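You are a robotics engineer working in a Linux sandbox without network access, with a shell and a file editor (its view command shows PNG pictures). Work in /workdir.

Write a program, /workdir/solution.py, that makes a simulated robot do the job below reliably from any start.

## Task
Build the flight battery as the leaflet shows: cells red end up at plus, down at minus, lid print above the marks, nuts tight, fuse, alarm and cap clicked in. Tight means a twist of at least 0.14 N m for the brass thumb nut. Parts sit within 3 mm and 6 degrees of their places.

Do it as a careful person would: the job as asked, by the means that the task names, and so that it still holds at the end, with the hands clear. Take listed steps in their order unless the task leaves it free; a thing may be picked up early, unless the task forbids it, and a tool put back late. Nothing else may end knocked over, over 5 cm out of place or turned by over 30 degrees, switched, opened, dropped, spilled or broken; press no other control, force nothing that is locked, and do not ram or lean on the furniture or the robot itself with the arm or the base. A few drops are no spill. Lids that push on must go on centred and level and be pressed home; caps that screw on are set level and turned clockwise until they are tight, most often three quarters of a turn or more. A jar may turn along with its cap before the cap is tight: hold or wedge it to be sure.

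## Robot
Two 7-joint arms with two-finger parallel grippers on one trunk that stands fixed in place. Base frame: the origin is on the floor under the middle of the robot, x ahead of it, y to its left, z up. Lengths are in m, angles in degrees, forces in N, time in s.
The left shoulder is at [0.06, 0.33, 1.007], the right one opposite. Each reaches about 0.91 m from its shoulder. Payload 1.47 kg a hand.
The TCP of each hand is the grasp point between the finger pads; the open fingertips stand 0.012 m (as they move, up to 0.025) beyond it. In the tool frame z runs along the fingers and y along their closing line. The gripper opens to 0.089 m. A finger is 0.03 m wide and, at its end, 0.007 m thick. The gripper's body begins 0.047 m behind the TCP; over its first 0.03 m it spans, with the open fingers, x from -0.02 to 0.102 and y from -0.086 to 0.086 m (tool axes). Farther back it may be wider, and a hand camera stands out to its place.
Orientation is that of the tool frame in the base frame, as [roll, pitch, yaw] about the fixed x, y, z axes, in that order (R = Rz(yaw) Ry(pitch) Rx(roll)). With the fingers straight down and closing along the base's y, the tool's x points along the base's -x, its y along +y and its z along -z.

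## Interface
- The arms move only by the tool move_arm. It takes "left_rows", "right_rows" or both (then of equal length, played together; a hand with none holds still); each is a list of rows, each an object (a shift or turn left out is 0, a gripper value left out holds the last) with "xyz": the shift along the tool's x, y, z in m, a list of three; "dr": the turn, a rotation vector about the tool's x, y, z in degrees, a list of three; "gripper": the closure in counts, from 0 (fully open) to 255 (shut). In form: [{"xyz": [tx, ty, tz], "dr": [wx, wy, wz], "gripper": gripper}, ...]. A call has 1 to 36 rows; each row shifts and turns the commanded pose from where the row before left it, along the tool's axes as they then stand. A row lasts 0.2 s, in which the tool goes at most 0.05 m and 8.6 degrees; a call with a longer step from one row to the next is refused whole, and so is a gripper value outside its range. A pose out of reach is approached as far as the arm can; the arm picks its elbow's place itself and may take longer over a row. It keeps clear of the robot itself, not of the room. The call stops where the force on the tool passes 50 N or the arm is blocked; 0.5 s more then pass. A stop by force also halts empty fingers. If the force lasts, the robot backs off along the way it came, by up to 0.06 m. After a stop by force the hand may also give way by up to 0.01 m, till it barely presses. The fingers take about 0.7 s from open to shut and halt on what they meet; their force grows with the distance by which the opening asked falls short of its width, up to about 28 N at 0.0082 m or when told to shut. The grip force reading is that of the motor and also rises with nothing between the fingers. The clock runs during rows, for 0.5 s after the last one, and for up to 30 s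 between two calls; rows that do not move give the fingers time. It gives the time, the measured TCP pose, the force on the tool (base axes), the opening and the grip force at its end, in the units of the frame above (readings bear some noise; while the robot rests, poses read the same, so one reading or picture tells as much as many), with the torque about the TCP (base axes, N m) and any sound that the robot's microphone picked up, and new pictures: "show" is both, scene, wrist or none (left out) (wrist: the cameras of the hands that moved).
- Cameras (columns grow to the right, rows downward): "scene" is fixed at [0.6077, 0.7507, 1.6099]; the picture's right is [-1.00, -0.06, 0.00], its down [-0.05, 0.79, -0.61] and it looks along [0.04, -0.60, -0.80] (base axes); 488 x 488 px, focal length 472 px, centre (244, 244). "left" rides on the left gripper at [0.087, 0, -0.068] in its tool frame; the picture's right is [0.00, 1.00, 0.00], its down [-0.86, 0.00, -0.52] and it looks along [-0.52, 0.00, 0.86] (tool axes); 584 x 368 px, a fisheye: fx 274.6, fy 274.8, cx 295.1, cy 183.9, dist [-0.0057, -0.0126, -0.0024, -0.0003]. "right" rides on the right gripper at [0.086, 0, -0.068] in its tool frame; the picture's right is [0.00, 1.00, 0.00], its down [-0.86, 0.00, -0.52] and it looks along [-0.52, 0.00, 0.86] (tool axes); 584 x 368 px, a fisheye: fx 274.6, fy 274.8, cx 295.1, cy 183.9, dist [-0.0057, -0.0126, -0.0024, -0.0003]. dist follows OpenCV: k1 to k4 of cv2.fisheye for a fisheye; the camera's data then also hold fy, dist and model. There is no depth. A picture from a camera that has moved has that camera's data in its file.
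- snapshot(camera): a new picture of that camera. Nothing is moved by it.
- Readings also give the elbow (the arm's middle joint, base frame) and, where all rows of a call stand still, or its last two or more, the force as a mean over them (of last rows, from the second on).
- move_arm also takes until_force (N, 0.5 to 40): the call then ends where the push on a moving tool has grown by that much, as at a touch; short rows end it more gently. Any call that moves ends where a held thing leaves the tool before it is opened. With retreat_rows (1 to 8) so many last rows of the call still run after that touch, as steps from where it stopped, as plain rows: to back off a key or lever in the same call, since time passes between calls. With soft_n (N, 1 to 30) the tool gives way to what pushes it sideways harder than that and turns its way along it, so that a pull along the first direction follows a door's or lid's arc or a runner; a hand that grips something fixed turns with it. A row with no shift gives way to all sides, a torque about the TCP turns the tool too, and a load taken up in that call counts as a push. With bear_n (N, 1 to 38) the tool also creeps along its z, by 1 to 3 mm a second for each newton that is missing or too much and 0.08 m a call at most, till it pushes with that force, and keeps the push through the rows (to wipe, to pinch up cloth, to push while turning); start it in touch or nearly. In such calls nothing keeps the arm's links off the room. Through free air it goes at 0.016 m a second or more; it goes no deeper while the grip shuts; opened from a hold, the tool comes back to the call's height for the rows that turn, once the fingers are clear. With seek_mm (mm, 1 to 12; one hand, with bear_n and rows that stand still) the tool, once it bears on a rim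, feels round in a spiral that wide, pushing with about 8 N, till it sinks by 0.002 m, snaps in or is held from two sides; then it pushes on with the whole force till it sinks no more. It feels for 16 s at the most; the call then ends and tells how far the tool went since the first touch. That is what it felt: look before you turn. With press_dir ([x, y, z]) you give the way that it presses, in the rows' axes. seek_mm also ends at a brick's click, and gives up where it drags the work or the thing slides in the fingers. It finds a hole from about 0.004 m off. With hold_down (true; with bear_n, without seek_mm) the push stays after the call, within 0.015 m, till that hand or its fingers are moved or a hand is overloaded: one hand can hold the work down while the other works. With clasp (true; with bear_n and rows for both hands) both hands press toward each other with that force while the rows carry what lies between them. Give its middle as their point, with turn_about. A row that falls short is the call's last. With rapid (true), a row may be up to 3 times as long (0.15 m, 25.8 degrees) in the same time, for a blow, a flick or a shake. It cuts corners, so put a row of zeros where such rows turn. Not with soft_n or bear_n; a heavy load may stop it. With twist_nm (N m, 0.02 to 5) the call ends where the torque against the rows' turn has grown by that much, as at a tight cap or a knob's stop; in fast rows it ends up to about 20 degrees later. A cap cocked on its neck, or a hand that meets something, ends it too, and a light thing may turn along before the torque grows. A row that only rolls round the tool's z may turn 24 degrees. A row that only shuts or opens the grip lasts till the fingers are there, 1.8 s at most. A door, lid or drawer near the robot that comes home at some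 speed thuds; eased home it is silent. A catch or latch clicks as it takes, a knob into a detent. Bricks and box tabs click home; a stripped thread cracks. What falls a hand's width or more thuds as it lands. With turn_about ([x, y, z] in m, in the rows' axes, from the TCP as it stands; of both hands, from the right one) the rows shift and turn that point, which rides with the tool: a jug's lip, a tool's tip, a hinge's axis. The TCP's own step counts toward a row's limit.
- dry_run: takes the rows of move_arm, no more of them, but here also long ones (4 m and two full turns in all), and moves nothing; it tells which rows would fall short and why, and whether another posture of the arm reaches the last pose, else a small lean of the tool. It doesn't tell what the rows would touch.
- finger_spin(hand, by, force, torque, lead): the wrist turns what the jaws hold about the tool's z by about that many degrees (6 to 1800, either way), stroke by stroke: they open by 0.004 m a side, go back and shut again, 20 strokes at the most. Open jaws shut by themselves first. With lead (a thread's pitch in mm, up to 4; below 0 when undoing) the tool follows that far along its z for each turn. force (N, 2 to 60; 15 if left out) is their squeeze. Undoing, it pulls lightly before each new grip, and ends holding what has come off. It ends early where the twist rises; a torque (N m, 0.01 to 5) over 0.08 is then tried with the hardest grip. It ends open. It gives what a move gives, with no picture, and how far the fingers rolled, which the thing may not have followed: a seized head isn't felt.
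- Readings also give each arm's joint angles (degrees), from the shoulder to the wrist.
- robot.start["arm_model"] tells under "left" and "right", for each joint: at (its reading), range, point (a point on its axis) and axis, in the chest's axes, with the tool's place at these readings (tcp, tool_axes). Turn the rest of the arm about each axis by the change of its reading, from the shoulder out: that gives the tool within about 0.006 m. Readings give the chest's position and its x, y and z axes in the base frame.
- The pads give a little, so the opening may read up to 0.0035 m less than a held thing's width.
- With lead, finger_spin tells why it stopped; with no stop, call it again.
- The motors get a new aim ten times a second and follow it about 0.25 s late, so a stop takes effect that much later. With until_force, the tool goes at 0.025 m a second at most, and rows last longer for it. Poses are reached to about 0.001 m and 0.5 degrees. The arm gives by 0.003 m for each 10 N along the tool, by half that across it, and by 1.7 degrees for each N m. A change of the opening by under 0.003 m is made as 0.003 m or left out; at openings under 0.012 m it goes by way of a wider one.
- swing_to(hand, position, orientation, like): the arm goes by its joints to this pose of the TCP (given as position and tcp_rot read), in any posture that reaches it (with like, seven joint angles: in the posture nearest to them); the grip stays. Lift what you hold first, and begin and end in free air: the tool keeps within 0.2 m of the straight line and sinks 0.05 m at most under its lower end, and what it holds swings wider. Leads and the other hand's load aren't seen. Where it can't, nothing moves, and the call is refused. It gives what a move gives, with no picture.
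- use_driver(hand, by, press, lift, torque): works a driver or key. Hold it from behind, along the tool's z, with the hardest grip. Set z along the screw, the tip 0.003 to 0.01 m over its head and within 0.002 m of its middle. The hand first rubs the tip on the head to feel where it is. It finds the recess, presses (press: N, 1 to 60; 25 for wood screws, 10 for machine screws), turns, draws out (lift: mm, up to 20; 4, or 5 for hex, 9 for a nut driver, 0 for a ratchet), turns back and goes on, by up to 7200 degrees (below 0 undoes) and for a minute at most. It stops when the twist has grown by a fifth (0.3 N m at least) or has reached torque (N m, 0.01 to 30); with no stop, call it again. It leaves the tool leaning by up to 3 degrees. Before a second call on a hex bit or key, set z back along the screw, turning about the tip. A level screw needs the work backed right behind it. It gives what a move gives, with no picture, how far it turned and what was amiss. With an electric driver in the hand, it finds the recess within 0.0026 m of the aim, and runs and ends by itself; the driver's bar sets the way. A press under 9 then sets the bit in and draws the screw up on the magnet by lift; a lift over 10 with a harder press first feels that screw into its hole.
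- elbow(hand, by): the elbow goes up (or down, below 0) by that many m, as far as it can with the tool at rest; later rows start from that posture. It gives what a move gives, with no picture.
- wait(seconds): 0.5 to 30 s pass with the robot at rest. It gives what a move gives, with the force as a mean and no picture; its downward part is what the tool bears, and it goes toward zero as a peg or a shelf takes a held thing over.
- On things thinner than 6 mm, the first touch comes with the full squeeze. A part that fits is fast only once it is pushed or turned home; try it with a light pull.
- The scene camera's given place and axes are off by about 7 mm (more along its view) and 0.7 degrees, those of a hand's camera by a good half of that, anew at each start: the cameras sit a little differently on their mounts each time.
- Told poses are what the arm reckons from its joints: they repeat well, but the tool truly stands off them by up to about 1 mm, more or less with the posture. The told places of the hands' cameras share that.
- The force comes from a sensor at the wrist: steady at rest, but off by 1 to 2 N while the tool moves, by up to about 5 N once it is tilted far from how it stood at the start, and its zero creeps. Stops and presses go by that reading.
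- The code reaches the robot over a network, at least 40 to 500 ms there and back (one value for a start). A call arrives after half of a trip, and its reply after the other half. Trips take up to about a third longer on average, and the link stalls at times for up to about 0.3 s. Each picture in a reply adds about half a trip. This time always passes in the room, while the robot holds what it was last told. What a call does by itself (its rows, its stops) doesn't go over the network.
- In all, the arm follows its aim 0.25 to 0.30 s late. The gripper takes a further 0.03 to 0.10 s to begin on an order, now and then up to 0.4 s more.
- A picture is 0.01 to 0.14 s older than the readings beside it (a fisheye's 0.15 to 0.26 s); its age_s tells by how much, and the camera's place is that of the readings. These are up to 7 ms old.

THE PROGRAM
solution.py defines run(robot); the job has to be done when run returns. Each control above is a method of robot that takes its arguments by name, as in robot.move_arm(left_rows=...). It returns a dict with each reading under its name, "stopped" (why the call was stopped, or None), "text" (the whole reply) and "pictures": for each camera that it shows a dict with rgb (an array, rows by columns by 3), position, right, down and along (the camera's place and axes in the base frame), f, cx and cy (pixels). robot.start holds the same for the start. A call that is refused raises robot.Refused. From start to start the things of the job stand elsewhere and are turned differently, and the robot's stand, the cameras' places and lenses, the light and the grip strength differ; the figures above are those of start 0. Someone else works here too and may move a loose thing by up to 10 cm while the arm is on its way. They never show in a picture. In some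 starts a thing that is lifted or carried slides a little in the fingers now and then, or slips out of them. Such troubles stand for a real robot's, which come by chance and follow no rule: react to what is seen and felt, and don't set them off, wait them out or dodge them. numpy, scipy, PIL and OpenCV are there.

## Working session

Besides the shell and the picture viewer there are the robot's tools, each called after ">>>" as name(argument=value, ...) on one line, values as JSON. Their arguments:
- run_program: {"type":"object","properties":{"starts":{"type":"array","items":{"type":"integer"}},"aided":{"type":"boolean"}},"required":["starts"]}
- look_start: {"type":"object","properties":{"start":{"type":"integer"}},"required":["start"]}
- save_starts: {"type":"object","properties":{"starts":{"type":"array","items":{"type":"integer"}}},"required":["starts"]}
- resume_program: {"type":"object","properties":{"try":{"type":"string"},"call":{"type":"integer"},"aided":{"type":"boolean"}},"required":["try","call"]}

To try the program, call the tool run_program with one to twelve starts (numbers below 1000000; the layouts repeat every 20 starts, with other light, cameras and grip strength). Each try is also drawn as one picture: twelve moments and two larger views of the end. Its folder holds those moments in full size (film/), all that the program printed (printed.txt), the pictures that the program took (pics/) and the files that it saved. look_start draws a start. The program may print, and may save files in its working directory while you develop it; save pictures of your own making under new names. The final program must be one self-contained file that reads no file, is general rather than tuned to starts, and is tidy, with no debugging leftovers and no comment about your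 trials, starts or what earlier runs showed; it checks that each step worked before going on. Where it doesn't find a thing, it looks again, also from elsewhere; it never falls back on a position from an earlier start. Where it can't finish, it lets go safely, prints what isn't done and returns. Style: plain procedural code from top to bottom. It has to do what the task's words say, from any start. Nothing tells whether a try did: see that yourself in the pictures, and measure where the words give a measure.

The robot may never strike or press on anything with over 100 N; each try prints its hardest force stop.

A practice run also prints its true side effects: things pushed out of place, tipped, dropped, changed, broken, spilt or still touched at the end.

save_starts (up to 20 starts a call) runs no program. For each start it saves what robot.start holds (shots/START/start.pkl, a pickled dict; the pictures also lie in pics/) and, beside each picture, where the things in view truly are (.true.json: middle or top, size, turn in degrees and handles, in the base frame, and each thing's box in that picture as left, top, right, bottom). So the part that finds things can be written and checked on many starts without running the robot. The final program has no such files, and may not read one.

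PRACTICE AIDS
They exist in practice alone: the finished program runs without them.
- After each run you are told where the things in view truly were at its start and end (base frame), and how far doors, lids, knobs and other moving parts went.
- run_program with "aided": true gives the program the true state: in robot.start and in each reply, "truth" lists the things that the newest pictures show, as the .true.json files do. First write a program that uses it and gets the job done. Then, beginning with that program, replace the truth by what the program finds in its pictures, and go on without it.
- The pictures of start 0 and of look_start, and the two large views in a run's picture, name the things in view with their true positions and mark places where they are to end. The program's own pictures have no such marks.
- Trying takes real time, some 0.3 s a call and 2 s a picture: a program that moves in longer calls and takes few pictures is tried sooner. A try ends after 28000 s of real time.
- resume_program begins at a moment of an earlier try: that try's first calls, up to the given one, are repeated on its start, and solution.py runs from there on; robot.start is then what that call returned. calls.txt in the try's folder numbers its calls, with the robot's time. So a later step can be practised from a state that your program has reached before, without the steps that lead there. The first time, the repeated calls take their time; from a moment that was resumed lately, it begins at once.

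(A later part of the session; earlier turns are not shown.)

```bash
cd /workdir/dev; cat src/g_task.py
```

```text
# ---------------------------------------------------------------- the base

def read_marks(base, views):
    """Which wells are marked plus, from -x on, once the base's pose has the marks toward -y. None if unseen."""
    patch = np.moveaxis(np.mgrid[-7:7.1:1, -21:-20, 3:15.1:1], 0, -1).reshape(-1, 3) * MM
    for view, angle in product(views, (0, 180)):
        pose = base["pose"] @ frame(rotation=turn(Z, angle))
        points = carry(pose, patch + np.outer(WELLS, X)[:, None] * MM)
        eye, pixels = view["camera"][:3, 3], pixels_of(view, points)
        if (unit(eye - pose[:3, 3]) @ pose[:3, 1] < -0.35 and in_picture(view, pixels).all()
                and not blocked(eye, points.reshape(-1, 3), all_but(base) + view["hands"]).any()):
            red, green, _ = np.moveaxis(np.log(sample(view["rgb"], pixels) + 8.0), 2, 0)
            mark = green < np.median(green) - 0.2
            plus = ((red - green - np.median(red - green)) * mark).sum(1) > 0.14 * mark.sum(1)
            if (mark.mean(1) > 0.06).all() and 2 * plus.sum() == len(plus):
                base["pose"] = pose
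                return list(plus)
    return None


def find_marks(robot):
    """Looks at the base's long sides in turn until its marks are read, and begins the pack with it."""
    base, = require(of_kind("base"), "the base is not to be seen")
    spot = carry(base["pose"], 0.01 * Z)
    for side, hand in product(sorted((base["pose"][:3, 1], -base["pose"][:3, 1]), key=lambda side: side[0]), HANDS):
        marks = spot + 0.023 * side + np.outer(WELLS, base["pose"][:3, 0]) * MM
        park(robot, OTHER[hand])
        if take_viewpoint(robot, hand, viewpoints(hand, spot, 0.18, lambda sights: -8 * sights @ unit(side + 0.7 * Z),
                                                  marks, things)):
            views = pictures(robot, hand)
            require(is_there([base], views, PACK_DOUBT, 0.42), "the base is not where it was")
            if plus := read_marks(base, views):
                base["fitted"] = None
                return plus
    raise Setback("the base's marks are not to be seen")


def site_for(base, movable):
    """The best pose for the base, crosswise in front of the robot where both hands reach all of it,
    and those of the movable parts that lie in the way there. None if there is no room."""
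    places = resting_places(base, [turn(Z, yaw) for yaw in range(50, 131, 10)],
                            list(product(np.arange(0.565, 0.63, 0.015), np.arange(-0.09, 0.091, 0.015))),
                            0.008, all_but(base, *movable))
    best, site = np.inf, None
    for pose, room in places:
        cost = np.linalg.norm(pose[:2, 3] - (0.61, 0)) + 0.08 * abs(pose[0, 0]) - min(room, 0.04)
        if cost < best:
            rooms = [gap(base["shape"], pose, cloud_of([thing]), 0.05) for thing in movable]
            cost += sum(0.06 if room < 0.028 else 0.05 - room for room in rooms)
            if cost < best:
                best, site = cost, (pose, [thing for thing, room in zip(movable, rooms) if room < 0.028])
    return site


def bring_base_near(robot):
    """Clears a site for the base and sets it there. Without a site it stays where it is."""
    base, = require(of_kind("base"), "the base is not to be seen")
    small = [thing for thing in things if is_small(thing)]
    if site := site_for(base, small) or site_for(base, small + of_kind("grid") + of_kind("lid")):
        pose, in_the_way = site
        for thing in in_the_way:
            views = inspect(robot, thing)
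            choices = staging_choices(thing, Z, pose[:3, 3], 0.17 if is_small(thing) else 0.24)
            transfer(robot, thing, views, plan_transfer(thing, *choices))
        views, goals = inspect(robot, base), np.array([pose, pose @ frame(rotation=turn(Z, 180))])
        transfer(robot, base, views, plan_transfer(base, goals, np.zeros(2)))
    inspect(robot, base)
    return True


# ---------------------------------------------------------------- the rack

def borne_by(rack):
    plate = rack["shape"]["blocks"][0]
    return [thing for thing in all_but(rack, *pack_parts())
            if (np.abs(carry(inverse(rack["pose"]), middle_of(thing))) < plate["half"])[:2].all()]


def slide_rack(robot, rack, cost_of, angle=0):
    homes.setdefault("rack", rack["pose"])
    return slide(robot, rack, borne_by(rack), cost_of, angle)


def draw_rack_near(robot, panel):
    """Slides the rack nearer if it holds this panel out of an upright hand's reach: a leaning hand would wedge
    the panel in its holder. Gives whether it did."""
    rack, = require(of_kind("rack"), "the rack is not to be seen")
    upright = [thing for thing in borne_by(rack) if thing["kind"] == "panel" and abs(thing["pose"][2, 2]) > 0.95]
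    if not any(thing is panel for thing in upright) or beyond_reach(middle_of(panel)) < 6 * MM:
        return False
    return slide_rack(robot, rack, lambda shift: np.linalg.norm(shift) + sum(
        5 * beyond_reach(middle_of(thing) + shift) for thing in upright))


def put_rack_back(robot):
    """Gives whether the rack lies as it did, or nearly where something is in its way. If not, slides it there,
    or slides the pack out of that place."""
    rack, = require(of_kind("rack"), "the rack is not to be seen")
    home = homes.get("rack", rack["pose"])
    angle = twist_between(rack["pose"], home)[5] / DEGREE
    room = gap(rack["shape"], home, cloud_of(all_but(rack, *borne_by(rack))))
    if apart(rack["pose"], home) < (0.02 if room > 5 * MM else 0.04) and abs(angle) < 10:
        return True
    if gap(rack["shape"], home, cloud_of(pack_parts())) > 5 * MM or not make_room(robot, {**rack, "pose": home}):
        require(slide_rack(robot, rack, lambda shift: apart(shifted(rack["pose"], shift), home),
                           np.clip(angle, -45, 45)), "the rack cannot be slid back")
    return False


# ---------------------------------------------------------------- fitting

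# How high over its seat a part is set right on its way in, in mm; the last is just over the rim that takes it.
STATIONS = {"cell": (76, 17), "grid": (55,), "link": (10,), "panel": (54,), "lid": (30,), "nut": (18,),
            "fuse": (13,), "alarm": (11,), "cap": (12,)}
# How high over its seat a part stays until it is spun or pressed home.
PROUD = {"nut": 4 * MM, "fuse": 4.5 * MM, "alarm": 2 * MM, "cap": 2 * MM}
# How much higher than that it has surely passed the last rim, where that is more than 2.3 mm.
PAST_RIM = {"cell": 6 * MM, "panel": 7 * MM}
PITCH = 0.8 * MM
TIGHT = 0.2  # N m


def seat(kind, host, x, y, z, inverted=False):
    return {"kind": kind, "host": host, "pose": frame(np.array([x, y, z]) * MM, turn(Y, 180 * inverted))}


def seats_of(plus):
    """The parts' places in the leaflet's order, each on the part that takes it."""
    return [*[seat("cell", "base", x, 0, 6 if up else 76, not up) for x, up in zip(WELLS, plus)],
            seat("grid", "base", 0, 0, 71), *[seat("link", "grid", x, 0, 5) for x in WINDOWS],
            *[seat("panel", "base", 0, y, 7) for y in (-16.2, 16.2)], seat("lid", "base", 0, 0, 96),
            *[seat("nut", "lid", x, 0, 12) for x in (-STUD, STUD)],
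            *[seat(plug, "lid", x, 0, 20) for plug, x in SOCKETS.items()]]


def over(place, local, height):
    """The pose that high over a seat, for a part whose pose on its host is given."""
    return shifted(host_of(place)["pose"] @ local, height * Z)


def side_step(place):
    """Where a long part is held while it is set right, so that it does not hide the pack from its hand's camera."""
    across = host_of(place)["pose"][:3, 1]
    if place["kind"] == "panel":
        return across * place["pose"][1, 3]
    return across * np.sign(across[0]) * 0.04 * (place["kind"] in ("grid", "lid"))


def watch(robot, hand, place, local):
    """Brings the other hand's camera to where it sees the held part and its seat from the side."""
    thing, other = holding[hand]["thing"], OTHER[hand]
    height = STATIONS[thing["kind"]][-1] * MM
    marks = carry(over(place, local, height), thing["shape"]["skin"])
    if thing["kind"] != "panel":
        marks = marks[marks[:, 2] < marks[:, 2].min() + 0.012]
    marks = marks[::max(len(marks) // 30, 1)]
    spot, stand = marks.mean(0) + 0.01 * Z, tool_for(hand, over(place, local, height))
    working = [{**hand_thing(hand), "pose": shifted(stand, shift)} for shift in (side_step(place), 0 * Z, -height * Z)]
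    own = unit(((stand @ CAMERA)[:3, 3] - spot) * (1, 1, 0))

    def wish(sights):
        return 3 * np.abs(sights[:, 2] - 0.5) + 5 * (unit(sights * (1, 1, 0)) @ own) ** 2

    return take_viewpoint(robot, other, viewpoints(other, spot, 0.15 + 0.3 * thing["shape"]["radius"], wish, marks,
                                                   all_but(thing) + working[:1], working))


def follow_studs(views):
    """Moves the pack by what the tips of its studs show, in pictures that have just been measured."""
    before = of_kind("base")[0]["pose"]
    studs, views = new_thing("studs", before), [{**view, "camera": view["refined"]} for view in views]
    doubt, view_doubt = spread((0.7, 0.7, 0.1), 0.03), spread(0.02, 0.01)
    (good, count), = measure([[studs]], views, [doubt], [view_doubt] * len(views), (3, 2, 2))
    for thing in things:
        if "fitted" in thing and good > 0.4 * count:
            thing["pose"] = studs["pose"] @ inverse(before) @ thing["pose"]


def misfit(thing, goal):
    """How far aside of a goal the worst corner of a thing is."""
    return np.linalg.norm(corner_moves(thing, goal)[:, :2], axis=1).max()


def align(robot, hands, place, local, height):
    """Measures the held part against the pack, and moves it until it stands right at that height."""
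    hand, kind = hands[0], place["kind"]
    thing, grip = holding[hand]["thing"], holding[hand]["grip"]
    for again in range(4):
        goal = shifted(over(place, local, height), side_step(place))
        if again and misfit(thing, goal) < 1.5 * MM:
            break
        require(not move(robot, hand, tool_for(hand, goal), pace=8 * MM), "the hand met something")
        views = pictures(robot, *hands)
        shares = measure_held(hand, views, [pack_with(host_of(place))], [PACK_DOUBT])
        require(shares[0] > 0.3, f"the {kind} is not to be seen in the fingers")
        require(shares[1] > 0.4, "the pack is not where it was")
        if kind in ("grid", "lid", "nut"):
            follow_studs(views)
        room = hand_room(grip["width"] + 2 * MM, tool_for(hand, over(place, local, 0)), cloud_of(all_but(thing)))
        require(room > -MM, f"the {kind} has slid too far in the fingers")


def offer(robot, hand, place, local):
    """Carries the held part to the pack, high enough to miss it if it has been shifted, and then down to just
    over its seat. Gives the hands whose cameras watch it."""
    thing, heights = holding[hand]["thing"], np.array(STATIONS[place["kind"]]) * MM
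    for again in (False, True):
        goal = shifted(over(place, local, heights[0]), side_step(place))
        extra = max(0.14 - height_of(thing["shape"], goal), 0.02)
        behind = max(host_of(place)["pose"][0, 3] + 0.04 - goal[0, 3], 0) * X * (place["kind"] == "panel")
        stand = tool_for(hand, goal)
        require(any(travel(robot, hand, raised(hand, shifted(stand, shift), height))
                    for shift, height in ((behind, extra), (0, extra), (0, extra + 0.03), (0, 0.015))),
                "there is no clear way to the pack")
        if again or is_there(pack_with(), pictures(robot, hand), PACK_DOUBT):
            break
        find_pack(look_over_table(robot, 0))
    if behind.any():
        move(robot, hand, shifted(stand, (tool(hand)[2, 3] - stand[2, 3]) * Z))
    hands = (hand, OTHER[hand]) if watch(robot, hand, place, local) else (hand,)
    align(robot, hands, place, local, heights[0] + 0.012)
    if len(heights) > 1:
        move(robot, hand, tool_for(hand, over(place, local, heights[0])), pace=5 * MM)
        require(not move(robot, hand, tool_for(hand, over(place, local, heights[1])), pace=4 * MM, until_force=5),
                f"the {place['kind']} met something on its way in")
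    return hands


def height_over(thing, place):
    return thing["pose"][2, 3] - over(place, place["pose"], 0)[2, 3]


def has_snapped():
    return any("snap" in sound or "click" in sound for sound in sounds)


def press(robot, hand, home, limit_at):
    """Pushes a plug down, harder step by step, till it snaps in or the force is at its limit for that height. The arm
    bends aside under the load and would tip the pack, so each step gives way to that. Gives how high over its home
    the tool got."""
    aim = commanded(hand)
    unloaded = np.array(note(robot.wait(seconds=0.5))[hand + "_contact_force"])
    for _ in range(40):
        force, height = readings[hand + "_contact_force"] - unloaded, tool(hand)[2, 3] - home
        if has_snapped() or force[2] > limit_at(height) or height < -2.5 * MM:
            break
        aims[hand], aim = aim, shifted(aim, np.r_[0.25 * force[:2], -1.2] * MM)
        move(robot, hand, aim)
    aims[hand] = aim
    move(robot, hand, tool(hand), pace=3 * MM)
    return height


def push_in(robot, hands, place, local, home, rim):
    """Presses the held plug, gently while it may be on its socket's rim. Gives whether it has snapped in,
    or is at least felt and seen to stand in the socket."""
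    thing, inside = holding[hands[0]]["thing"], rim - 1.5 * MM
    left = press(robot, hands[0], home, lambda height: 9 if height > rim else 20 if height > inside else 26)
    if has_snapped() or left > inside:
        return has_snapped()
    measure_held(hands[0], pictures(robot, *hands), [pack_with(host_of(place))], [PACK_DOUBT])
    return misfit(thing, over(place, local, 0)) < 3 * MM and height_over(thing, place) < rim


def lower_in(robot, hands, place, local):
    """Lowers the held part into its place, trying a little aside where it meets a rim."""
    hand, kind = hands[0], place["kind"]
    height, rest = STATIONS[kind][-1] * MM, PROUD.get(kind, 0)
    rim = rest + PAST_RIM.get(kind, 2.3 * MM)
    steps = host_of(place)["pose"][:3, :3] * (1.35 if kind == "panel" else 0.45, 0.45, 0) * MM
    for attempt in range(14):
        if attempt % 2 == 0:
            align(robot, hands, place, local, height)
        aside = steps @ turn(Z, 137 * attempt) @ X * (max(attempt - 1, 0) / 2) ** 0.7
        stand = shifted(tool_for(hand, over(place, local, height)), aside)
        move(robot, hand, stand, pace=8 * MM)
        move(robot, hand, shifted(stand, (rest - height - 3 * MM) * Z), pace=max(MM, height / 33), until_force=4)
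        if (push_in(robot, hands, place, local, stand[2, 3] - height, rim) if kind in SOCKETS
                else height_over(holding[hand]["thing"], place) < rim):
            return
        move(robot, hand, stand, pace=4 * MM)
    raise Setback(f"the {kind} does not go in")


def sits(thing, place, views, doubts, proud=0.0):
    """Measures a part that has been let go. Gives whether it stands straight on its seat, or up to so much higher."""
    height = np.clip(height_over(thing, place), 0, proud)
    pack, middle = pack_with(host_of(place)), frame(thing["shape"]["middle"])
    thing["pose"] = over(place, place["pose"], height)
    (good, count), _ = measure([[thing], pack], views, [spread(1.5, 2), PACK_DOUBT], doubts[:len(views)], WIDE_REACHES)
    error = twist_between(over(place, place["pose"], 0) @ middle, thing["pose"] @ middle)
    return (good > 0.4 * count and np.linalg.norm(error[:2]) < 2.5 * MM and np.linalg.norm(error[3:]) < 6 * DEGREE
            and -2.5 * MM < height_over(thing, place) < proud + 2.3 * MM)


def seen_to_sit(robot, thing, place, proud=0.0):
    return sits(thing, place, close_views(robot, thing, 2), [spread(1, 0.3)] * 2, proud)


# ---------------------------------------------------------------- making fast

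def stand_over(robot, thing, place, height, opening):
    """Brings the handier arm upright over a part that stands in its place. Gives that hand, and the tool pose
    that has the fingertips so high over the part's lower end."""
    along = host_of(place)["pose"][:3, 0]
    heading, spot = np.degrees(np.arctan2(along[1], along[0])), thing["pose"][:3, 3] + (height + 0.07) * Z
    poses = [frame(spot, pointing(heading + angle, 0)) for angle in (0, 180)]
    options = [(strain(angles) + 3 * stretch(hand, pose), hand, pose) for hand, pose in product(HANDS, poses)
               if (angles := posture(hand, pose)) is not None]
    for _, hand, pose in sorted(options, key=lambda option: option[0]):
        park(robot, OTHER[hand])
        open_freely(robot, hand, 0.06)
        if travel(robot, hand, pose):
            proud = np.clip(height_over(thing, place), 0, PROUD[thing["kind"]])
            require(sits(thing, place, pictures(robot, hand), VIEW_DOUBTS, PROUD[thing["kind"]]),
                    f"the {thing['kind']} is not in its place")
            set_opening(robot, hand, opening)
            stand = frame(over(place, place["pose"], proud + height + tip_at(opening))[:3, 3], pose[:3, :3])
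            move(robot, hand, shifted(stand, 0.02 * Z), pace=0.01)
            return hand, stand
    raise Setback("there is no clear way to the pack")


def spin(robot, nut, place, degrees):
    """Spins a nut on its stud by so much at the most. Gives whether it came tight."""
    hand, stand = stand_over(robot, nut, place, 6 * MM, 0.036)
    reached, tight = feel_way(robot, hand, stand) < 2 * MM, False
    aims.pop(hand, None)
    while reached and degrees > 100 and not tight:
        reply = note(robot.finger_spin(hand=hand, by=min(degrees, 1080), force=15, torque=TIGHT, lead=PITCH / MM))
        degrees -= min(degrees, 1080)
        tight = "rose to the torque" in (reply["stopped"] or "")
    let_go(robot, hand, 0.036)
    require(reached, "the fingers do not get round the nut")
    return tight


def run_down(robot, nut, place):
    """Spins a nut nearly down to the lid, as one tight nut alone would lever the lid's other end up.
    Gives whether it went down."""
    for _ in range(3):
        if height_over(nut, place) > 1.8 * MM:
            spin(robot, nut, place, 360 * (min(height_over(nut, place), PROUD["nut"]) - 0.8 * MM) / PITCH)
            nut["pose"] = over(place, place["pose"], 1.5 * MM)
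            require(seen_to_sit(robot, nut, place, PROUD["nut"]), "the nut is not on its stud")
    return height_over(nut, place) < 2.5 * MM


def tighten_nuts(robot):
    one, other = of_kind("nut")
    for nut in (one, other, one):
        require(spin(robot, nut, nut["fitted"], 2160), "a nut does not come tight")
    return all(seen_to_sit(robot, nut, nut["fitted"]) for nut in (one, other))


def press_home(robot, plug, place):
    """Pushes a plug down with the shut fingertips. Gives whether it snapped in."""
    hand, stand = stand_over(robot, plug, place, plug["shape"]["edges"][0][:, 2].max(), 0)
    home = stand[2, 3] - np.clip(height_over(plug, place), 0, PROUD[plug["kind"]])
    move(robot, hand, stand, pace=1 * MM, until_force=4)
    press(robot, hand, home, lambda height: 36)
    rise(robot, hand, 0.04)
    return has_snapped()


def make_fast(robot, thing, place):
    """Spins or presses home what needs it, and takes the part into the pack."""
    kind = thing["kind"]
    if kind == "nut":
        thing["placed"] = run_down(robot, thing, place)
        require(thing["placed"], "the nut does not take the thread")
    elif kind in SOCKETS:
        thing["placed"] = has_snapped() or press_home(robot, thing, place)
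        require(thing["placed"], f"the {kind} does not click in")
        thing["pose"] = over(place, place["pose"], 0)
    thing["fitted"] = place
    return True


# ---------------------------------------------------------------- the job

def insert(robot, plan, place, local):
    """Fits the held part and looks whether it sits. One that slips out over its seat is looked for there first."""
    hand, kind = plan["hand"], place["kind"]
    thing = holding[hand]["thing"]
    try:
        hands = offer(robot, hand, place, local)
        lower_in(robot, hands, place, local)
    except Setback:
        if hand not in holding and misfit(thing, over(place, local, 0)) < 8 * MM:
            things.append({**thing, "pose": over(place, local, PROUD.get(kind, 0))})
        raise
    let_go(robot, hand, plan["release"])
    if not (kind in SOCKETS and has_snapped()):
        require(sits(thing, place, pictures(robot, *hands), VIEW_DOUBTS, PROUD.get(kind, 0)),
                f"the {kind} does not sit in its place")


def advance(robot, place):
    """Takes the handiest loose part for a seat and fits it, or sets it where a better grip can be had.
    Gives whether the seat is filled."""
    kind, up, host = place["kind"], place["pose"][2, :3], host_of(place)["pose"]
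    loose = require([thing for thing in of_kind(kind) if "fitted" not in thing], f"no loose {kind} is to be seen")
    thing = min(loose, key=lambda thing: angle_between(thing["pose"][2, :3], up) / 100 + middle_of(thing)[0]
                + 0.1 * thing.get("tries", 0) - 9 * over_pack(middle_of(thing)))
    thing["tries"], thing["up"], before = thing.get("tries", 0) + 1, up, thing["pose"]
    if thing.pop("placed", True) and sameness(kind, before, host @ place["pose"]) < 0.012:
        if seen_to_sit(robot, thing, place, PROUD.get(kind, 0)):
            return make_fast(robot, thing, place)
        thing["pose"] = before
    if kind == "panel" and draw_rack_near(robot, thing):
        return False
    views, goals = inspect(robot, thing), host @ place["pose"] @ symmetries(kind)
    way_in = side_step(place) + (STATIONS[kind][0] + 25) * MM * Z
    fallen = not is_small(thing) and (abs(thing["pose"][2, 2]) < 0.95 if kind == "panel" else thing["pose"][2, 2] < 0.7)
    plan = plan_transfer(thing, goals, np.zeros(len(goals)), way_in)
    staging, promising = (None, False) if plan or fallen else plan_staging(thing, up, goals, way_in)
    if plan:
        pick(robot, thing, plan, views)
    elif not promising and not is_small(thing) and (plans := plan_handover(thing, goals, way_in)):
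        hand_over(robot, thing, views, *plans)
        plan = plans[1]
    else:
        if staging:
            transfer(robot, thing, views, staging)
        elif not make_room(robot, thing):
            drag(robot, thing)
        thing["tries"] -= 2
        return False
    insert(robot, plan, place, inverse(host) @ plan["goal"])
    return make_fast(robot, thing, place)


def free_hands(robot):
    """Sets down what is held and withdraws both arms."""
    for hand in HANDS:
        if hand in holding:
            put_away(robot, hand)
    for hand in HANDS:
        if not is_parked(hand):
            travel(robot, hand, raised(hand, tool(hand), 0.05), False)
    for hand in HANDS * 2:
        park(robot, hand)


def persist(robot, step, *arguments):
    """Repeats a step until it gives its result. After a setback the hands are freed and the table is looked
    over again, each time from a little elsewhere."""
    trouble = None
    shunned.clear()
    for attempt in range(20):
        try:
            if trouble or holding:
                free_hands(robot)
                take_stock(robot, 0.035 * (attempt % 3 - 1))
                trouble = None
            if result := step(robot, *arguments):
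                return result
        except (Setback, robot.Refused) as setback:
            trouble = setback
    raise Setback(trouble or "it does not get any further")


def get_bearings(robot):
    """Finds how the cameras sit, and then what lies on the table."""
    free_hands(robot)
    for hand in HANDS:
        require(hand in mounts or calibrate_camera(robot, hand), f"the {hand} camera does not show its fingers")
    for aside in (0, 0.035, -0.035):
        if any(len(of_kind(kind)) < count for kind, count in STOCK.items()):
            take_stock(robot, aside)
    return True


def check_plug(robot, plug):
    """Gives whether a plug is seen to be home still, if need be after another push."""
    if seen_to_sit(robot, plug, plug["fitted"]):
        return True
    sounds.clear()
    return press_home(robot, plug, plug["fitted"])


def build(robot, seats):
    for kind, places in groupby(seats, key=lambda place: place["kind"]):
        for place in places:
            persist(robot, advance, place)
        if kind == "panel":
            with suppress(Setback):  # it gets another turn at the end
                persist(robot, put_rack_back)
        elif kind == "nut":
            persist(robot, tighten_nuts)
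    for kind in SOCKETS:
        persist(robot, check_plug, *of_kind(kind))
    persist(robot, put_rack_back)


def run(robot):
    note(robot.start)
    try:
        persist(robot, get_bearings)
        with suppress(Setback):  # the pack may as well be built where the base stands
            persist(robot, bring_base_near)
        build(robot, seats_of(persist(robot, find_marks)))
    except Setback as setback:
        fitted = [thing["kind"] for thing in pack_parts()]
        missing = [f"{count - fitted.count(kind)} {kind}" for kind, count in STOCK.items()
                   if kind not in BOARDS and fitted.count(kind) < count]
        print(f"Not done: {setback}. Still to fit: {', '.join(missing) or 'nothing'}.")
    for _ in range(2):
        try:
            return free_hands(robot)
        except Setback:
            for hand in list(holding):
                feel_way(robot, hand, shifted(tool(hand), -0.2 * Z), 3)
                let_go(robot, hand, min(readings[hand + "_gripper_width"] + 0.012, OPEN))
```

```bash
cd /workdir/dev; cat src/f_handling.py
```

```text
# ---------------------------------------------------------------- taking stock

STOCK = {"tray": 1, "rack": 1, "base": 1, "lid": 1, "panel": 2, "cell": 6, "grid": 1,
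         "fuse": 1, "cap": 1, "link": 3, "nut": 2, "alarm": 1}
OPEN = 0.0888
HELD_DOUBT = spread((1.5, 0.25, 1.5), (0.5, 3, 0.7))  # in the tool's axes: a held thing slides and turns along the pads
PACK_DOUBT = spread((2, 2, 0.7), (0.1, 0.1, 1))
VIEW_DOUBTS = [spread(0.15, 0.05), spread(1.5, 0.3)]  # of the working hand's camera and of the other one


def of_kind(kind):
    return [thing for thing in things if thing["kind"] == kind]


def from_above(hand, x, y, height, heading=0):
    """The tool pose whose camera looks straight down on a place on the hand's own side."""
    return aimed(pointing(-heading * side_of(hand), 31), np.array([x, y * side_of(hand), TABLE]), height)


def open_freely(robot, hand, width):
    """Sets an empty hand's opening, farther off if there is no room for that where it is."""
    if hand_room(width, tool(hand), obstacles(hand)) < 3 * MM:
        park(robot, hand)
    set_opening(robot, hand, width)


def calibrate_camera(robot, hand):
    for x, y in ((0.55, 0.55), (0.75, 0.55), (0.55, 0.2), (0.65, 0.4)):
        if travel(robot, hand, from_above(hand, x, y, 0.35)):
            views = []
            for width in (0.012, 0.044, OPEN):
                set_opening(robot, hand, width)
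                views += pictures(robot, hand)
            if calibrate(hand, views):
                return True
    return False


def look_over_table(robot, aside):
    views = []
    for hand in (hand for hand in HANDS if hand not in holding):
        park(robot, OTHER[hand])
        open_freely(robot, hand, OPEN)
        for x, y, heading in ((0.6, 0.42, 0), (0.82, 0.38, 0), (0.79, 0.12, 15), (0.58, 0.12, 15)):
            poses = [from_above(hand, x - aside, y + aside, height, heading) for height in (0.29, 0.34)]
            if any(travel(robot, hand, pose) for pose in poses):
                views += pictures(robot, hand)
        park(robot, hand)
    return views


def reaches_for(thing):
    return NARROW_REACHES if is_small(thing) else WIDE_REACHES


def is_there(group, views, doubt, least=0.55):
    """Whether the pictures show a group of things about where it should be; it is measured on the way."""
    before = [thing["pose"] for thing in group]
    views = views_of(views, middle_of(group[0]), group[0]["shape"]["radius"])
    (good, count), = measure([group], views, [doubt], [spread(1, 0.3)] * len(views), reaches_for(group[0]))
    there = good > least * (count + 10)
    for thing, pose in zip(group, before):
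        thing["pose"] = thing["pose"] if there else pose
    return there


def host_of(place):
    return next(thing for thing in of_kind(place["host"]) if "fitted" in thing)


def place_pack(pose):
    """Puts the base level on the table at a pose, and all fitted parts on their seats."""
    base, = of_kind("base")
    base["pose"] = frame((*pose[:2, 3], TABLE), turn_onto(pose[:3, 2], Z) @ pose[:3, :3])
    for kind in ("grid", "lid", None):
        for thing in things:
            if thing.get("fitted") and kind in (thing["kind"], None):
                thing["pose"] = host_of(thing["fitted"])["pose"] @ thing["fitted"]["pose"]


def pack_with(host=None):
    """The fitted parts that show where the pack is, with this one or else the top one first."""
    place_pack(of_kind("base")[0]["pose"])
    parts = [thing for kind in ("lid", "grid", "base") for thing in of_kind(kind) if "fitted" in thing]
    return sorted(parts, key=lambda thing: thing is not host)


def find_pack(views):
    """Finds the pack as far as it is built, after it may have been pushed aside."""
    if is_there(pack_with(), views, PACK_DOUBT):
        return
    parts, before = pack_parts(), of_kind("base")[0]["pose"]
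    kind = f"pack of {len(parts)}"
    BLOCKS[kind] = [{**block, "mid": carry(inverse(before) @ part["pose"], block["mid"])}
                    for part in sorted(parts, key=lambda part: list(BLOCKS).index(part["kind"]))
                    for block in part["shape"]["blocks"]]
    things[:] = all_but(*parts)
    expect(views, things)
    found = search(kind, views, before[:3, 3], 0.2)
    things.extend(parts)
    pose = require(found, "the pack is not to be seen")["pose"]
    place_pack(pose @ frame(rotation=turn(Z, 180 * (pose[:3, 0] @ before[:3, 0] < 0))))


def find_leaflet(views):
    """Adds the leaflet, which leans at the back of the table, to what the hands keep off."""
    if not of_kind("leaflet") and (foot := white_border(views, 0.424)) is not None:
        things.append(new_thing("leaflet", foot @ frame(rotation=turn(Y, 30))))


def take_stock(robot, aside):
    """Looks over the whole table, and finds all that is not where it was or has not been found yet."""
    views = look_over_table(robot, aside)
    find_leaflet(views)
    things[:] = [thing for thing in things if "fitted" in thing or thing["kind"] == "leaflet"
                 or is_there([thing], views, PACK_DOUBT if stands_level(thing["kind"]) else spread(1, 1))]
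    if pack_parts():
        find_pack(views)
    expect(views, things)
    for kind, count in STOCK.items():
        side = {"tray": -1, "rack": 1}.get(kind, 0)
        near, within = np.array([0.7, 0.35 * side]), 0.33 if side else 1
        while len(of_kind(kind)) < count and (thing := search(kind, views, near, within)):
            things.append(thing)
            for view in views:
                paint(view, thing)
    boards = [thing for thing in things if thing["kind"] in BOARDS]
    measure([[board] for board in boards], views, [LEVEL_DOUBT] * len(boards), reaches=(6, 4, 3, 2))
    for thing in boards + all_but(*boards, *pack_parts(), *of_kind("leaflet")):
        ground(thing)


def close_views(robot, thing, count):
    """Pictures of a thing from nearby and from different sides."""
    spot, views = middle_of(thing), []
    marks = carry(thing["pose"], thing["shape"]["skin"])
    marks = marks[marks[:, 2] > spot[2]]
    marks = marks[::max(len(marks) // 30, 1)]

    def wish(sights):
        earlier = [unit(view["camera"][:3, 3] - spot) for view in views]
        edge_on = np.maximum(0.45 - np.abs(sights @ thing["pose"][:3, 1]), 0) * (thing["kind"] == "panel")
        return (4 * np.abs(sights[:, 2] - 0.7) + 12 * edge_on
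                + sum(4 * np.maximum(sights @ sight - 0.4, 0) for sight in earlier))

    for hand in sorted(HANDS, key=lambda hand: np.linalg.norm(shoulder(hand) - spot)):
        if len(views) < count and hand not in holding:
            park(robot, OTHER[hand])
            open_freely(robot, hand, OPEN)
            while len(views) < count and take_viewpoint(robot, hand, viewpoints(
                    hand, spot, 0.135 + 0.45 * thing["shape"]["radius"], wish, marks, all_but(thing))):
                views += pictures(robot, hand)
    return views


def ground(thing):
    """Takes a thing that seems to be nearly at rest on the table or a board to be quite so. One that has
    nothing to lean on may seem further off."""
    shape, pose = thing["shape"], thing["pose"]
    flat = settled(shape, pose)
    tilt, sink = angle_between(flat[2, :3], pose[2, :3]) * DEGREE, carry(flat, shape["middle"])[2] - middle_of(thing)[2]
    props = cloud_of(all_but(thing))
    alone = gap(shape, pose, props[props[:, 2] > carry(pose, shape["corners"])[:, 2].min() + 4 * MM]) > 4 * MM
    off = max(tilt / (5 * DEGREE), tilt * shape["radius"] / (3 * MM), abs(sink) / (3 * MM))
    standing_plate = thing["kind"] == "panel" and abs(flat[2, 1]) < 0.9
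    hangs_in_holder = thing["kind"] in SOCKETS and flat[2, 2] > 0.9
    if off < (2 if alone else 1) and not hangs_in_holder:
        thing["pose"] = shifted(pose, sink * Z) if standing_plate else flat
    else:
        thing["pose"] = shifted(pose, np.clip(-height_of(shape, pose), 0, 2 * MM) * Z)


def inspect(robot, thing):
    """Finds a loose thing's pose from nearby, also if it has been shifted. Gives the pictures."""
    kind = thing["kind"]
    for _ in range(3):
        views, spot = close_views(robot, thing, 2 if kind in ("cell", "panel") else 3), middle_of(thing)
        require(views, f"no camera gets near the {kind}")
        things[:] = all_but(thing)
        expect(views, things)
        found = thing_near(kind, views, spot, [thing["pose"]])
        if found["match"] < 0.4 or found["fit"] < 0.55:
            found = require(search(kind, views, spot, 0.14, [found]), f"the {kind} is not where it was")
        thing["pose"] = found["pose"]
        things.append(thing)
        ground(thing)
        if np.linalg.norm(middle_of(thing) - spot) < 0.03:
            return views
    raise Setback(f"the {kind} does not stay put")


# ---------------------------------------------------------------- taking and setting down

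def feel_way(robot, hand, goal, force=5):
    """Moves to a pose, slowly at the end, until it is there or something is felt. Gives the distance left."""
    way = goal[:3, 3] - tool(hand)[:3, 3]
    if np.linalg.norm(way) < 9 * MM or not move(robot, hand, shifted(goal, -6 * MM * unit(way)), pace=3 * MM,
                                                until_force=force):
        move(robot, hand, goal, pace=1 * MM, until_force=force)
    return (goal[:3, 3] - tool(hand)[:3, 3]) @ unit(way)


def commanded(hand):
    return aims.get(hand, tool(hand))


def rise(robot, hand, height):
    """Draws open fingers up and off what is between them."""
    pose = commanded(hand)
    move(robot, hand, shifted(pose, height * way_out(pose)), pace=0.01)


def tilt_in(robot, hand, stand):
    """Gets the fingers round a plate that is as wide as they open: one goes down beside it and pushes it square,
    then the other is rolled down and pressed past its far edge."""
    tip = frame((0, OPEN / 2, tip_at(OPEN)))

    def rolled(aside, depth, angle):
        return stand @ tip @ frame((0, aside * MM, depth), turn(X, angle)) @ inverse(tip)

    move(robot, hand, rolled(4, -0.02, 5), pace=0.01)
    depth = 2 * MM - feel_way(robot, hand, rolled(4, 2 * MM, 5), 2.5)
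    move(robot, hand, *[rolled(-3 - k / 4, depth, 5 - k) for k in range(6)], pace=MM)
    move(robot, hand, rolled(-9, depth + 3 * MM, 0), rolled(-9, depth, 0), pace=0.5 * MM, until_force=20)


def hover(robot, hand, stand, opening):
    """Brings the hand to just over a stand, wide open if there is room for that. Gives whether it got there."""
    for width, height in product((OPEN, opening), (0.05, 0.08)):
        pose = shifted(stand, height * way_out(stand))
        if hand_room(width, pose, obstacles(hand)) > 3 * MM:
            open_freely(robot, hand, width)
            if travel(robot, hand, pose):
                return True
    return False


def grasp(robot, thing, plan, views):
    """Takes hold of a thing as planned, after a last look from just above it. Gives the upward force that the
    empty hand read there."""
    hand, grip, kind = plan["hand"], plan["grip"], thing["kind"]
    shunned.append(plan)
    sounds.clear()
    park(robot, OTHER[hand])
    require(hover(robot, hand, thing["pose"] @ plan["pick"], plan["opening"]), f"there is no clear way to the {kind}")
    last, expected = pictures(robot, hand), thing["pose"]
    (good, count), = measure([[thing]], last, [spread(2, 2)], reaches=reaches_for(thing))
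    thing["pose"] = expected
    require(good >= 0.45 * count, f"the {kind} is not where it was")
    measure([[thing]], last + views, [spread(3, 4)], [spread(0.15, 0.05)] + [spread(0.8, 0.3)] * len(views))
    ground(thing)
    stand = thing["pose"] @ plan["pick"]
    set_opening(robot, hand, plan["opening"])
    move(robot, hand, shifted(stand, 0.04 * way_out(stand)))
    unloaded = readings[hand + "_contact_force"][2]
    if grip["width"] > OPEN:
        tilt_in(robot, hand, stand)
    left = 0 if grip["width"] > OPEN else feel_way(robot, hand, stand)
    if left < 2.5 * MM:
        if left > 0.7 * MM:
            rise(robot, hand, 0.7 * MM)
        set_opening(robot, hand, squeeze_of(grip))
    least = max(squeeze_of(grip) + 1.5 * MM, grip["width"] - 4 * MM)
    if left >= 2.5 * MM or not least < readings[hand + "_gripper_width"] < grip["width"] + 5 * MM:
        let_go(robot, hand, plan["opening"])
        raise Setback(f"the fingers did not close on the {kind}")
    off = twist_between(tool(hand), stand)[:3] * (1, 0, 1)
    holding[hand] = {"thing": thing, "grip": grip, "pose": frame(off) @ inverse(grip["pose"])}
    return unloaded


def pick(robot, thing, plan, views):
    """Takes a thing and lifts it. One that is too heavy for what it is has its holder in tow, and is put back."""
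    hand, unloaded = plan["hand"], grasp(robot, thing, plan, views)
    thing["origin"], stand = tool(hand) @ holding[hand]["pose"], commanded(hand)
    if (move(robot, hand, shifted(stand, 0.016 * Z), pace=4 * MM)
            or thing["kind"] != "base" and readings[hand + "_contact_force"][2] < unloaded - 3
            or move(robot, hand, raised(hand, commanded(hand), 0.025), pace=0.01)):
        move(robot, hand, stand, pace=3 * MM)
        let_go(robot, hand, plan["opening"])
        raise Setback(f"the {thing['kind']} is stuck")


def let_go(robot, hand, opening):
    holding.pop(hand, None)
    set_opening(robot, hand, opening)
    rise(robot, hand, 0.045)


def tool_for(hand, goal):
    """The tool pose that has the held thing at a goal."""
    return goal @ inverse(holding[hand]["pose"])


def corner_moves(thing, pose):
    """How each corner of a thing would move if it took this pose."""
    return carry(pose, thing["shape"]["corners"]) - carry(thing["pose"], thing["shape"]["corners"])


def follow_slide(hand, views, expected):
    """Tries whether the held thing's colours and edges fit better if it has slid and turned between the pads,
    in pictures that have just been measured. Gives whether they do."""
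    thing, pads = holding[hand]["thing"], tool(hand) @ frame(0.015 * Z)
    views = [{**view, "camera": view["refined"], "shaded": True, "likeness": None} for view in views]
    expect(views, all_but(thing))
    score, guesses, found = scorer(thing["shape"], views, middle_of(thing)), [thing["pose"]], []
    shifts = np.array([x * X + z * Z for x, z in product(np.arange(-12, 13, 1.5) * MM, repeat=2)])

    def coloured(poses):
        explained, shown = score(poses)
        return explained / np.maximum(shown, 1)

    for angle in np.array([-38, -24, -14, -6, 0, 6, 14, 24, 38]) * min(0.05 / thing["shape"]["radius"], 1):
        poses = pads @ np.array([frame(shift, turn(Y, angle)) for shift in shifts]) @ inverse(pads) @ expected
        guesses.append(poses[coloured(poses).argmax()])
    for thing["pose"] in guesses:
        (good, count), = measure([[thing]], views, [HELD_DOUBT], VIEW_DOUBTS[:1] * len(views), (8, 4, 3, 2, 1.5),
                                 [pads[:3, :3]])
        moved = np.linalg.norm(corner_moves(thing, expected), axis=1).max()
        found.append((good, count, 0.5 * coloured(thing["pose"][None])[0] - min(10 * moved, 0.25), thing["pose"]))
    goods, counts, merits, poses = map(np.array, zip(*found))
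    best = np.argmax((goods - 0.3 * counts) / (counts.max() + 5) + merits)
    thing["pose"] = poses[best]
    return best > 0


def centred(pose, grip):
    """The nearest pose in the tool frame that has the grip's pinch square and midway between the pads."""
    axis = pose[:3, :3] @ grip["axis"]
    rotation = turn_onto(axis, np.sign(axis[1]) * Y) @ pose[:3, :3]
    return frame(carry(pose, grip["spot"]) * (1, 0, 1) - rotation @ grip["spot"], rotation)


def measure_held(hand, views, others=(), doubts=()):
    """Measures the held thing in the fingers, and other groups with it. Gives the share of each that fits."""
    thing = holding[hand]["thing"]
    thing["pose"] = expected = tool(hand) @ centred(holding[hand]["pose"], holding[hand]["grip"])
    before = [other["pose"] for other in things]

    def fitted_shares(reaches):
        fits = measure([[thing], *others], views, [HELD_DOUBT, *doubts], VIEW_DOUBTS[:len(views)], reaches,
                       [tool(hand)[:3, :3]] + [np.eye(3)] * len(others))
        return fits[:, 0] / (fits[:, 1] + 5)

    shares = fitted_shares(WIDE_REACHES)
    if (shares[0] < 0.72 or apart(thing["pose"], expected) > 2 * MM) and follow_slide(hand, views, expected):
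        shares = fitted_shares(WIDE_REACHES[1:])
    if shares[0] <= 0.3:
        set_poses(before)
    holding[hand]["pose"] = inverse(tool(hand)) @ thing["pose"]
    return shares


def set_poses(poses):
    for thing, pose in zip(things, poses):
        thing["pose"] = pose


def set_down(robot, hand, goal, release):
    """Carries the held thing to a goal on the table and leaves it there."""
    require(any(travel(robot, hand, shifted(tool_for(hand, goal), height * Z)) for height in (0.04, 0.08)),
            "there is no clear way to set a part down")
    measure_held(hand, pictures(robot, hand))
    stand = tool_for(hand, goal)
    stand = shifted(stand, max(MM - height_of(hand_shape(round(release / MM)), stand), -0.5 * MM) * Z)
    move(robot, hand, shifted(stand, 0.035 * Z))
    feel_way(robot, hand, stand, 4)
    let_go(robot, hand, release)


def transfer(robot, thing, views, plan):
    """Takes a thing and sets it down as planned."""
    pick(robot, thing, require(plan, f"no grip on the {thing['kind']} is within reach"), views)
    set_down(robot, plan["hand"], plan["goal"], plan["release"])
    shunned.pop()


def hand_over(robot, thing, views, first, second, meeting):
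    """Lifts a thing with one hand and passes it to the other."""
    hand = first["hand"]
    pick(robot, thing, first, views)
    require(travel(robot, hand, tool_for(hand, meeting)), f"there is no clear way to pass the {thing['kind']} on")
    measure_held(hand, pictures(robot, hand))
    grasp(robot, thing, second, [])
    let_go(robot, hand, first["opening"])
    park(robot, hand)


def free_shift(thing, cloud, cost_of):
    """The cheapest shift over the table on which a thing meets nothing."""
    margin = min(gap(thing["shape"], thing["pose"], cloud), 0.01) - MM
    shifts = [x * X + y * Y for x, y in product(np.arange(-17, 18) * 8 * MM, repeat=2)
              if x > min(FRONT + 0.03 - middle_of(thing)[0], -MM)]
    return next(shift for shift in sorted(shifts, key=cost_of) if all(
        gap(thing["shape"], shifted(thing["pose"], shift * k / 8), cloud) > margin for k in range(8, 0, -1)))


def slide(robot, thing, riders, cost_of, angle=0):
    """Takes hold of a thing and slides it, with what it bears, by the cheapest shift that is free, and turns it
    by an angle. Gives whether it could."""
    shift = free_shift(thing, cloud_of(all_but(thing, *riders)), cost_of)
    goal = shifted(flipped(thing["shape"], thing["pose"], Z, angle), shift)
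    change = goal @ inverse(thing["pose"])
    plan = (shift.any() or angle) and plan_transfer(thing, goal[None], np.zeros(1), riders=riders)
    if plan:
        grasp(robot, thing, plan, [])
        hand, before = plan["hand"], thing["pose"]
        move(robot, hand, change @ commanded(hand), pace=5 * MM, until_force=15)
        for rider in riders:
            rider["pose"] = thing["pose"] @ inverse(before) @ rider["pose"]
        let_go(robot, hand, plan["release"])
        require(is_there([thing, *riders], pictures(robot, hand), PACK_DOUBT, 0.45), f"the {thing['kind']} went astray")
    return bool(plan)


def make_room(robot, thing):
    """Slides the pack away from a part that has fallen beside it. Gives whether it did."""
    (base,), skin = of_kind("base"), cloud_of([thing])

    def cost_of(shift):
        pose = shifted(base["pose"], shift)
        astray = np.maximum(np.abs(pose[:2, 3] - (0.6, 0)) - (0.055, 0.1), 0).sum()
        return 0.3 * np.linalg.norm(shift) + 5 * astray - gap(base["shape"], pose, skin, 0.1)

    beside = gap(base["shape"], base["pose"], skin, 0.1) < 0.06 and skin[:, 2].min() < TABLE + 0.012
    return beside and slide(robot, base, [part for part in pack_parts() if part is not base], cost_of)


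def fingertip_on(spot, rotation):
    """The pose in which the shut fingers touch a spot with their lowest part."""
    corners = np.array(list(product((-15, 15), (-7, 7), [tip_at(0) / MM - 1]))) * MM
    weights = np.exp(-(corners @ rotation[2]) / (2 * MM))
    return frame(spot, rotation) @ frame(-weights @ corners / weights.sum())


def drag(robot, thing):
    """Draws a fallen part with shut fingertips to where a hand has more room to take it."""
    cloud, spot = cloud_of(all_but(thing)), middle_of(thing)
    tall, low = cloud[cloud[:, 2] > TABLE + 0.03][::5, :2], cloud[cloud[:, 2] > spot[2]][::5]
    shift = free_shift(thing, cloud, lambda shift: (
        abs(np.linalg.norm(shift) - 0.03) + 5 * (beyond_reach(spot + shift) + max(0.57 - spot[0] - shift[0], 0))
        - 4 * min(np.linalg.norm(tall - (spot + shift)[:2], axis=1).min(), 0.12)
        - 4 * gap(thing["shape"], shifted(thing["pose"], shift), low, 0.025)))
    require(shift.any(), f"there is no room to draw the {thing['kind']} along")
    top = spot + (0.2 - cast(thing["shape"]["blocks"], carry(inverse(thing["pose"]), spot + 0.2 * Z),
                             -thing["pose"][2:3, :3])[0].clip(0, 0.2)) * Z
    stands = np.array([fingertip_on(top, pointing(heading, lean, roll)) for heading, lean, roll in
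                       product(range(-180, 180, 20), (5, 20, 35, 50, 65), range(-180, 180, 30))])
    costs = {hand: effort(hand, frame(2 * MM * Z) @ stands, 0, shift + 0.04 * Z) for hand in HANDS}
    options = [(cost, hand, stand) for hand in HANDS for cost, stand in zip(costs[hand], stands) if cost < np.inf]
    for _, hand, stand in sorted(options, key=lambda option: option[0]):
        if all(gap(hand_shape(0), shifted(stand, share * shift), cloud) > 2 * MM for share in (0, 0.5, 1)):
            park(robot, OTHER[hand])
            if readings[hand + "_gripper_width"] > 2 * MM:
                set_opening(robot, hand, 0)
            if travel(robot, hand, shifted(stand, 0.04 * Z)):
                move(robot, hand, shifted(stand, 0.012 * Z), pace=0.01)
                move(robot, hand, shifted(stand, -8 * MM * Z), pace=1.5 * MM, until_force=3)
                down = (-tool(hand)[2, :3]).tolist()
                move(robot, hand, shifted(tool(hand), shift), pace=4 * MM, bear_n=5, press_dir=down)
                thing["pose"] = shifted(thing["pose"], shift)
                return rise(robot, hand, 0.04)
    raise Setback(f"no hand gets at the {thing['kind']}")


def put_away(robot, hand):
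    """Lifts the held thing clear and sets it down on a free place. A long part may go back where it was."""
    thing, grip, cloud = holding[hand]["thing"], holding[hand]["grip"], obstacles(hand)
    stands = [shifted(commanded(hand), height * Z) for height in (0, 0.03, 0.06, 0.09, 0.12)]
    move(robot, hand, next((stand for stand in stands if room_at(hand, stand, cloud) > 0.015), stands[-1]), pace=5 * MM)
    park(robot, OTHER[hand])
    measure_held(hand, pictures(robot, hand))
    goals, costs = staging_choices(thing, thing.get("up", Z), middle_of(thing))
    if not is_small(thing) and "origin" in thing:
        was_up = settled(thing["shape"], thing["origin"])[2, :3]
        as_it_lay, more_costs = staging_choices(thing, was_up, middle_of(thing))
        goals = np.r_[goals, as_it_lay, [thing["origin"]]]
        costs = np.r_[costs, more_costs + 10, 0 if thing["kind"] == "panel" else 10]
    stands = tool_for(hand, goals)
    costs, cloud = costs + effort(hand, stands, grip["width"]), cloud_of(all_but(thing))
    for _ in range(8):
        _, best, release = best_stand(hand, grip, stands, goals, cloud, costs, 40)
        require(best is not None, f"the {thing['kind']} cannot be set down")
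        if route(hand, shifted(stands[best], 0.04 * Z)):
            break
        costs[np.linalg.norm((goals - goals[best])[:, :3, 3], axis=1) < 0.03] = np.inf
    set_down(robot, hand, goals[best], release)
```

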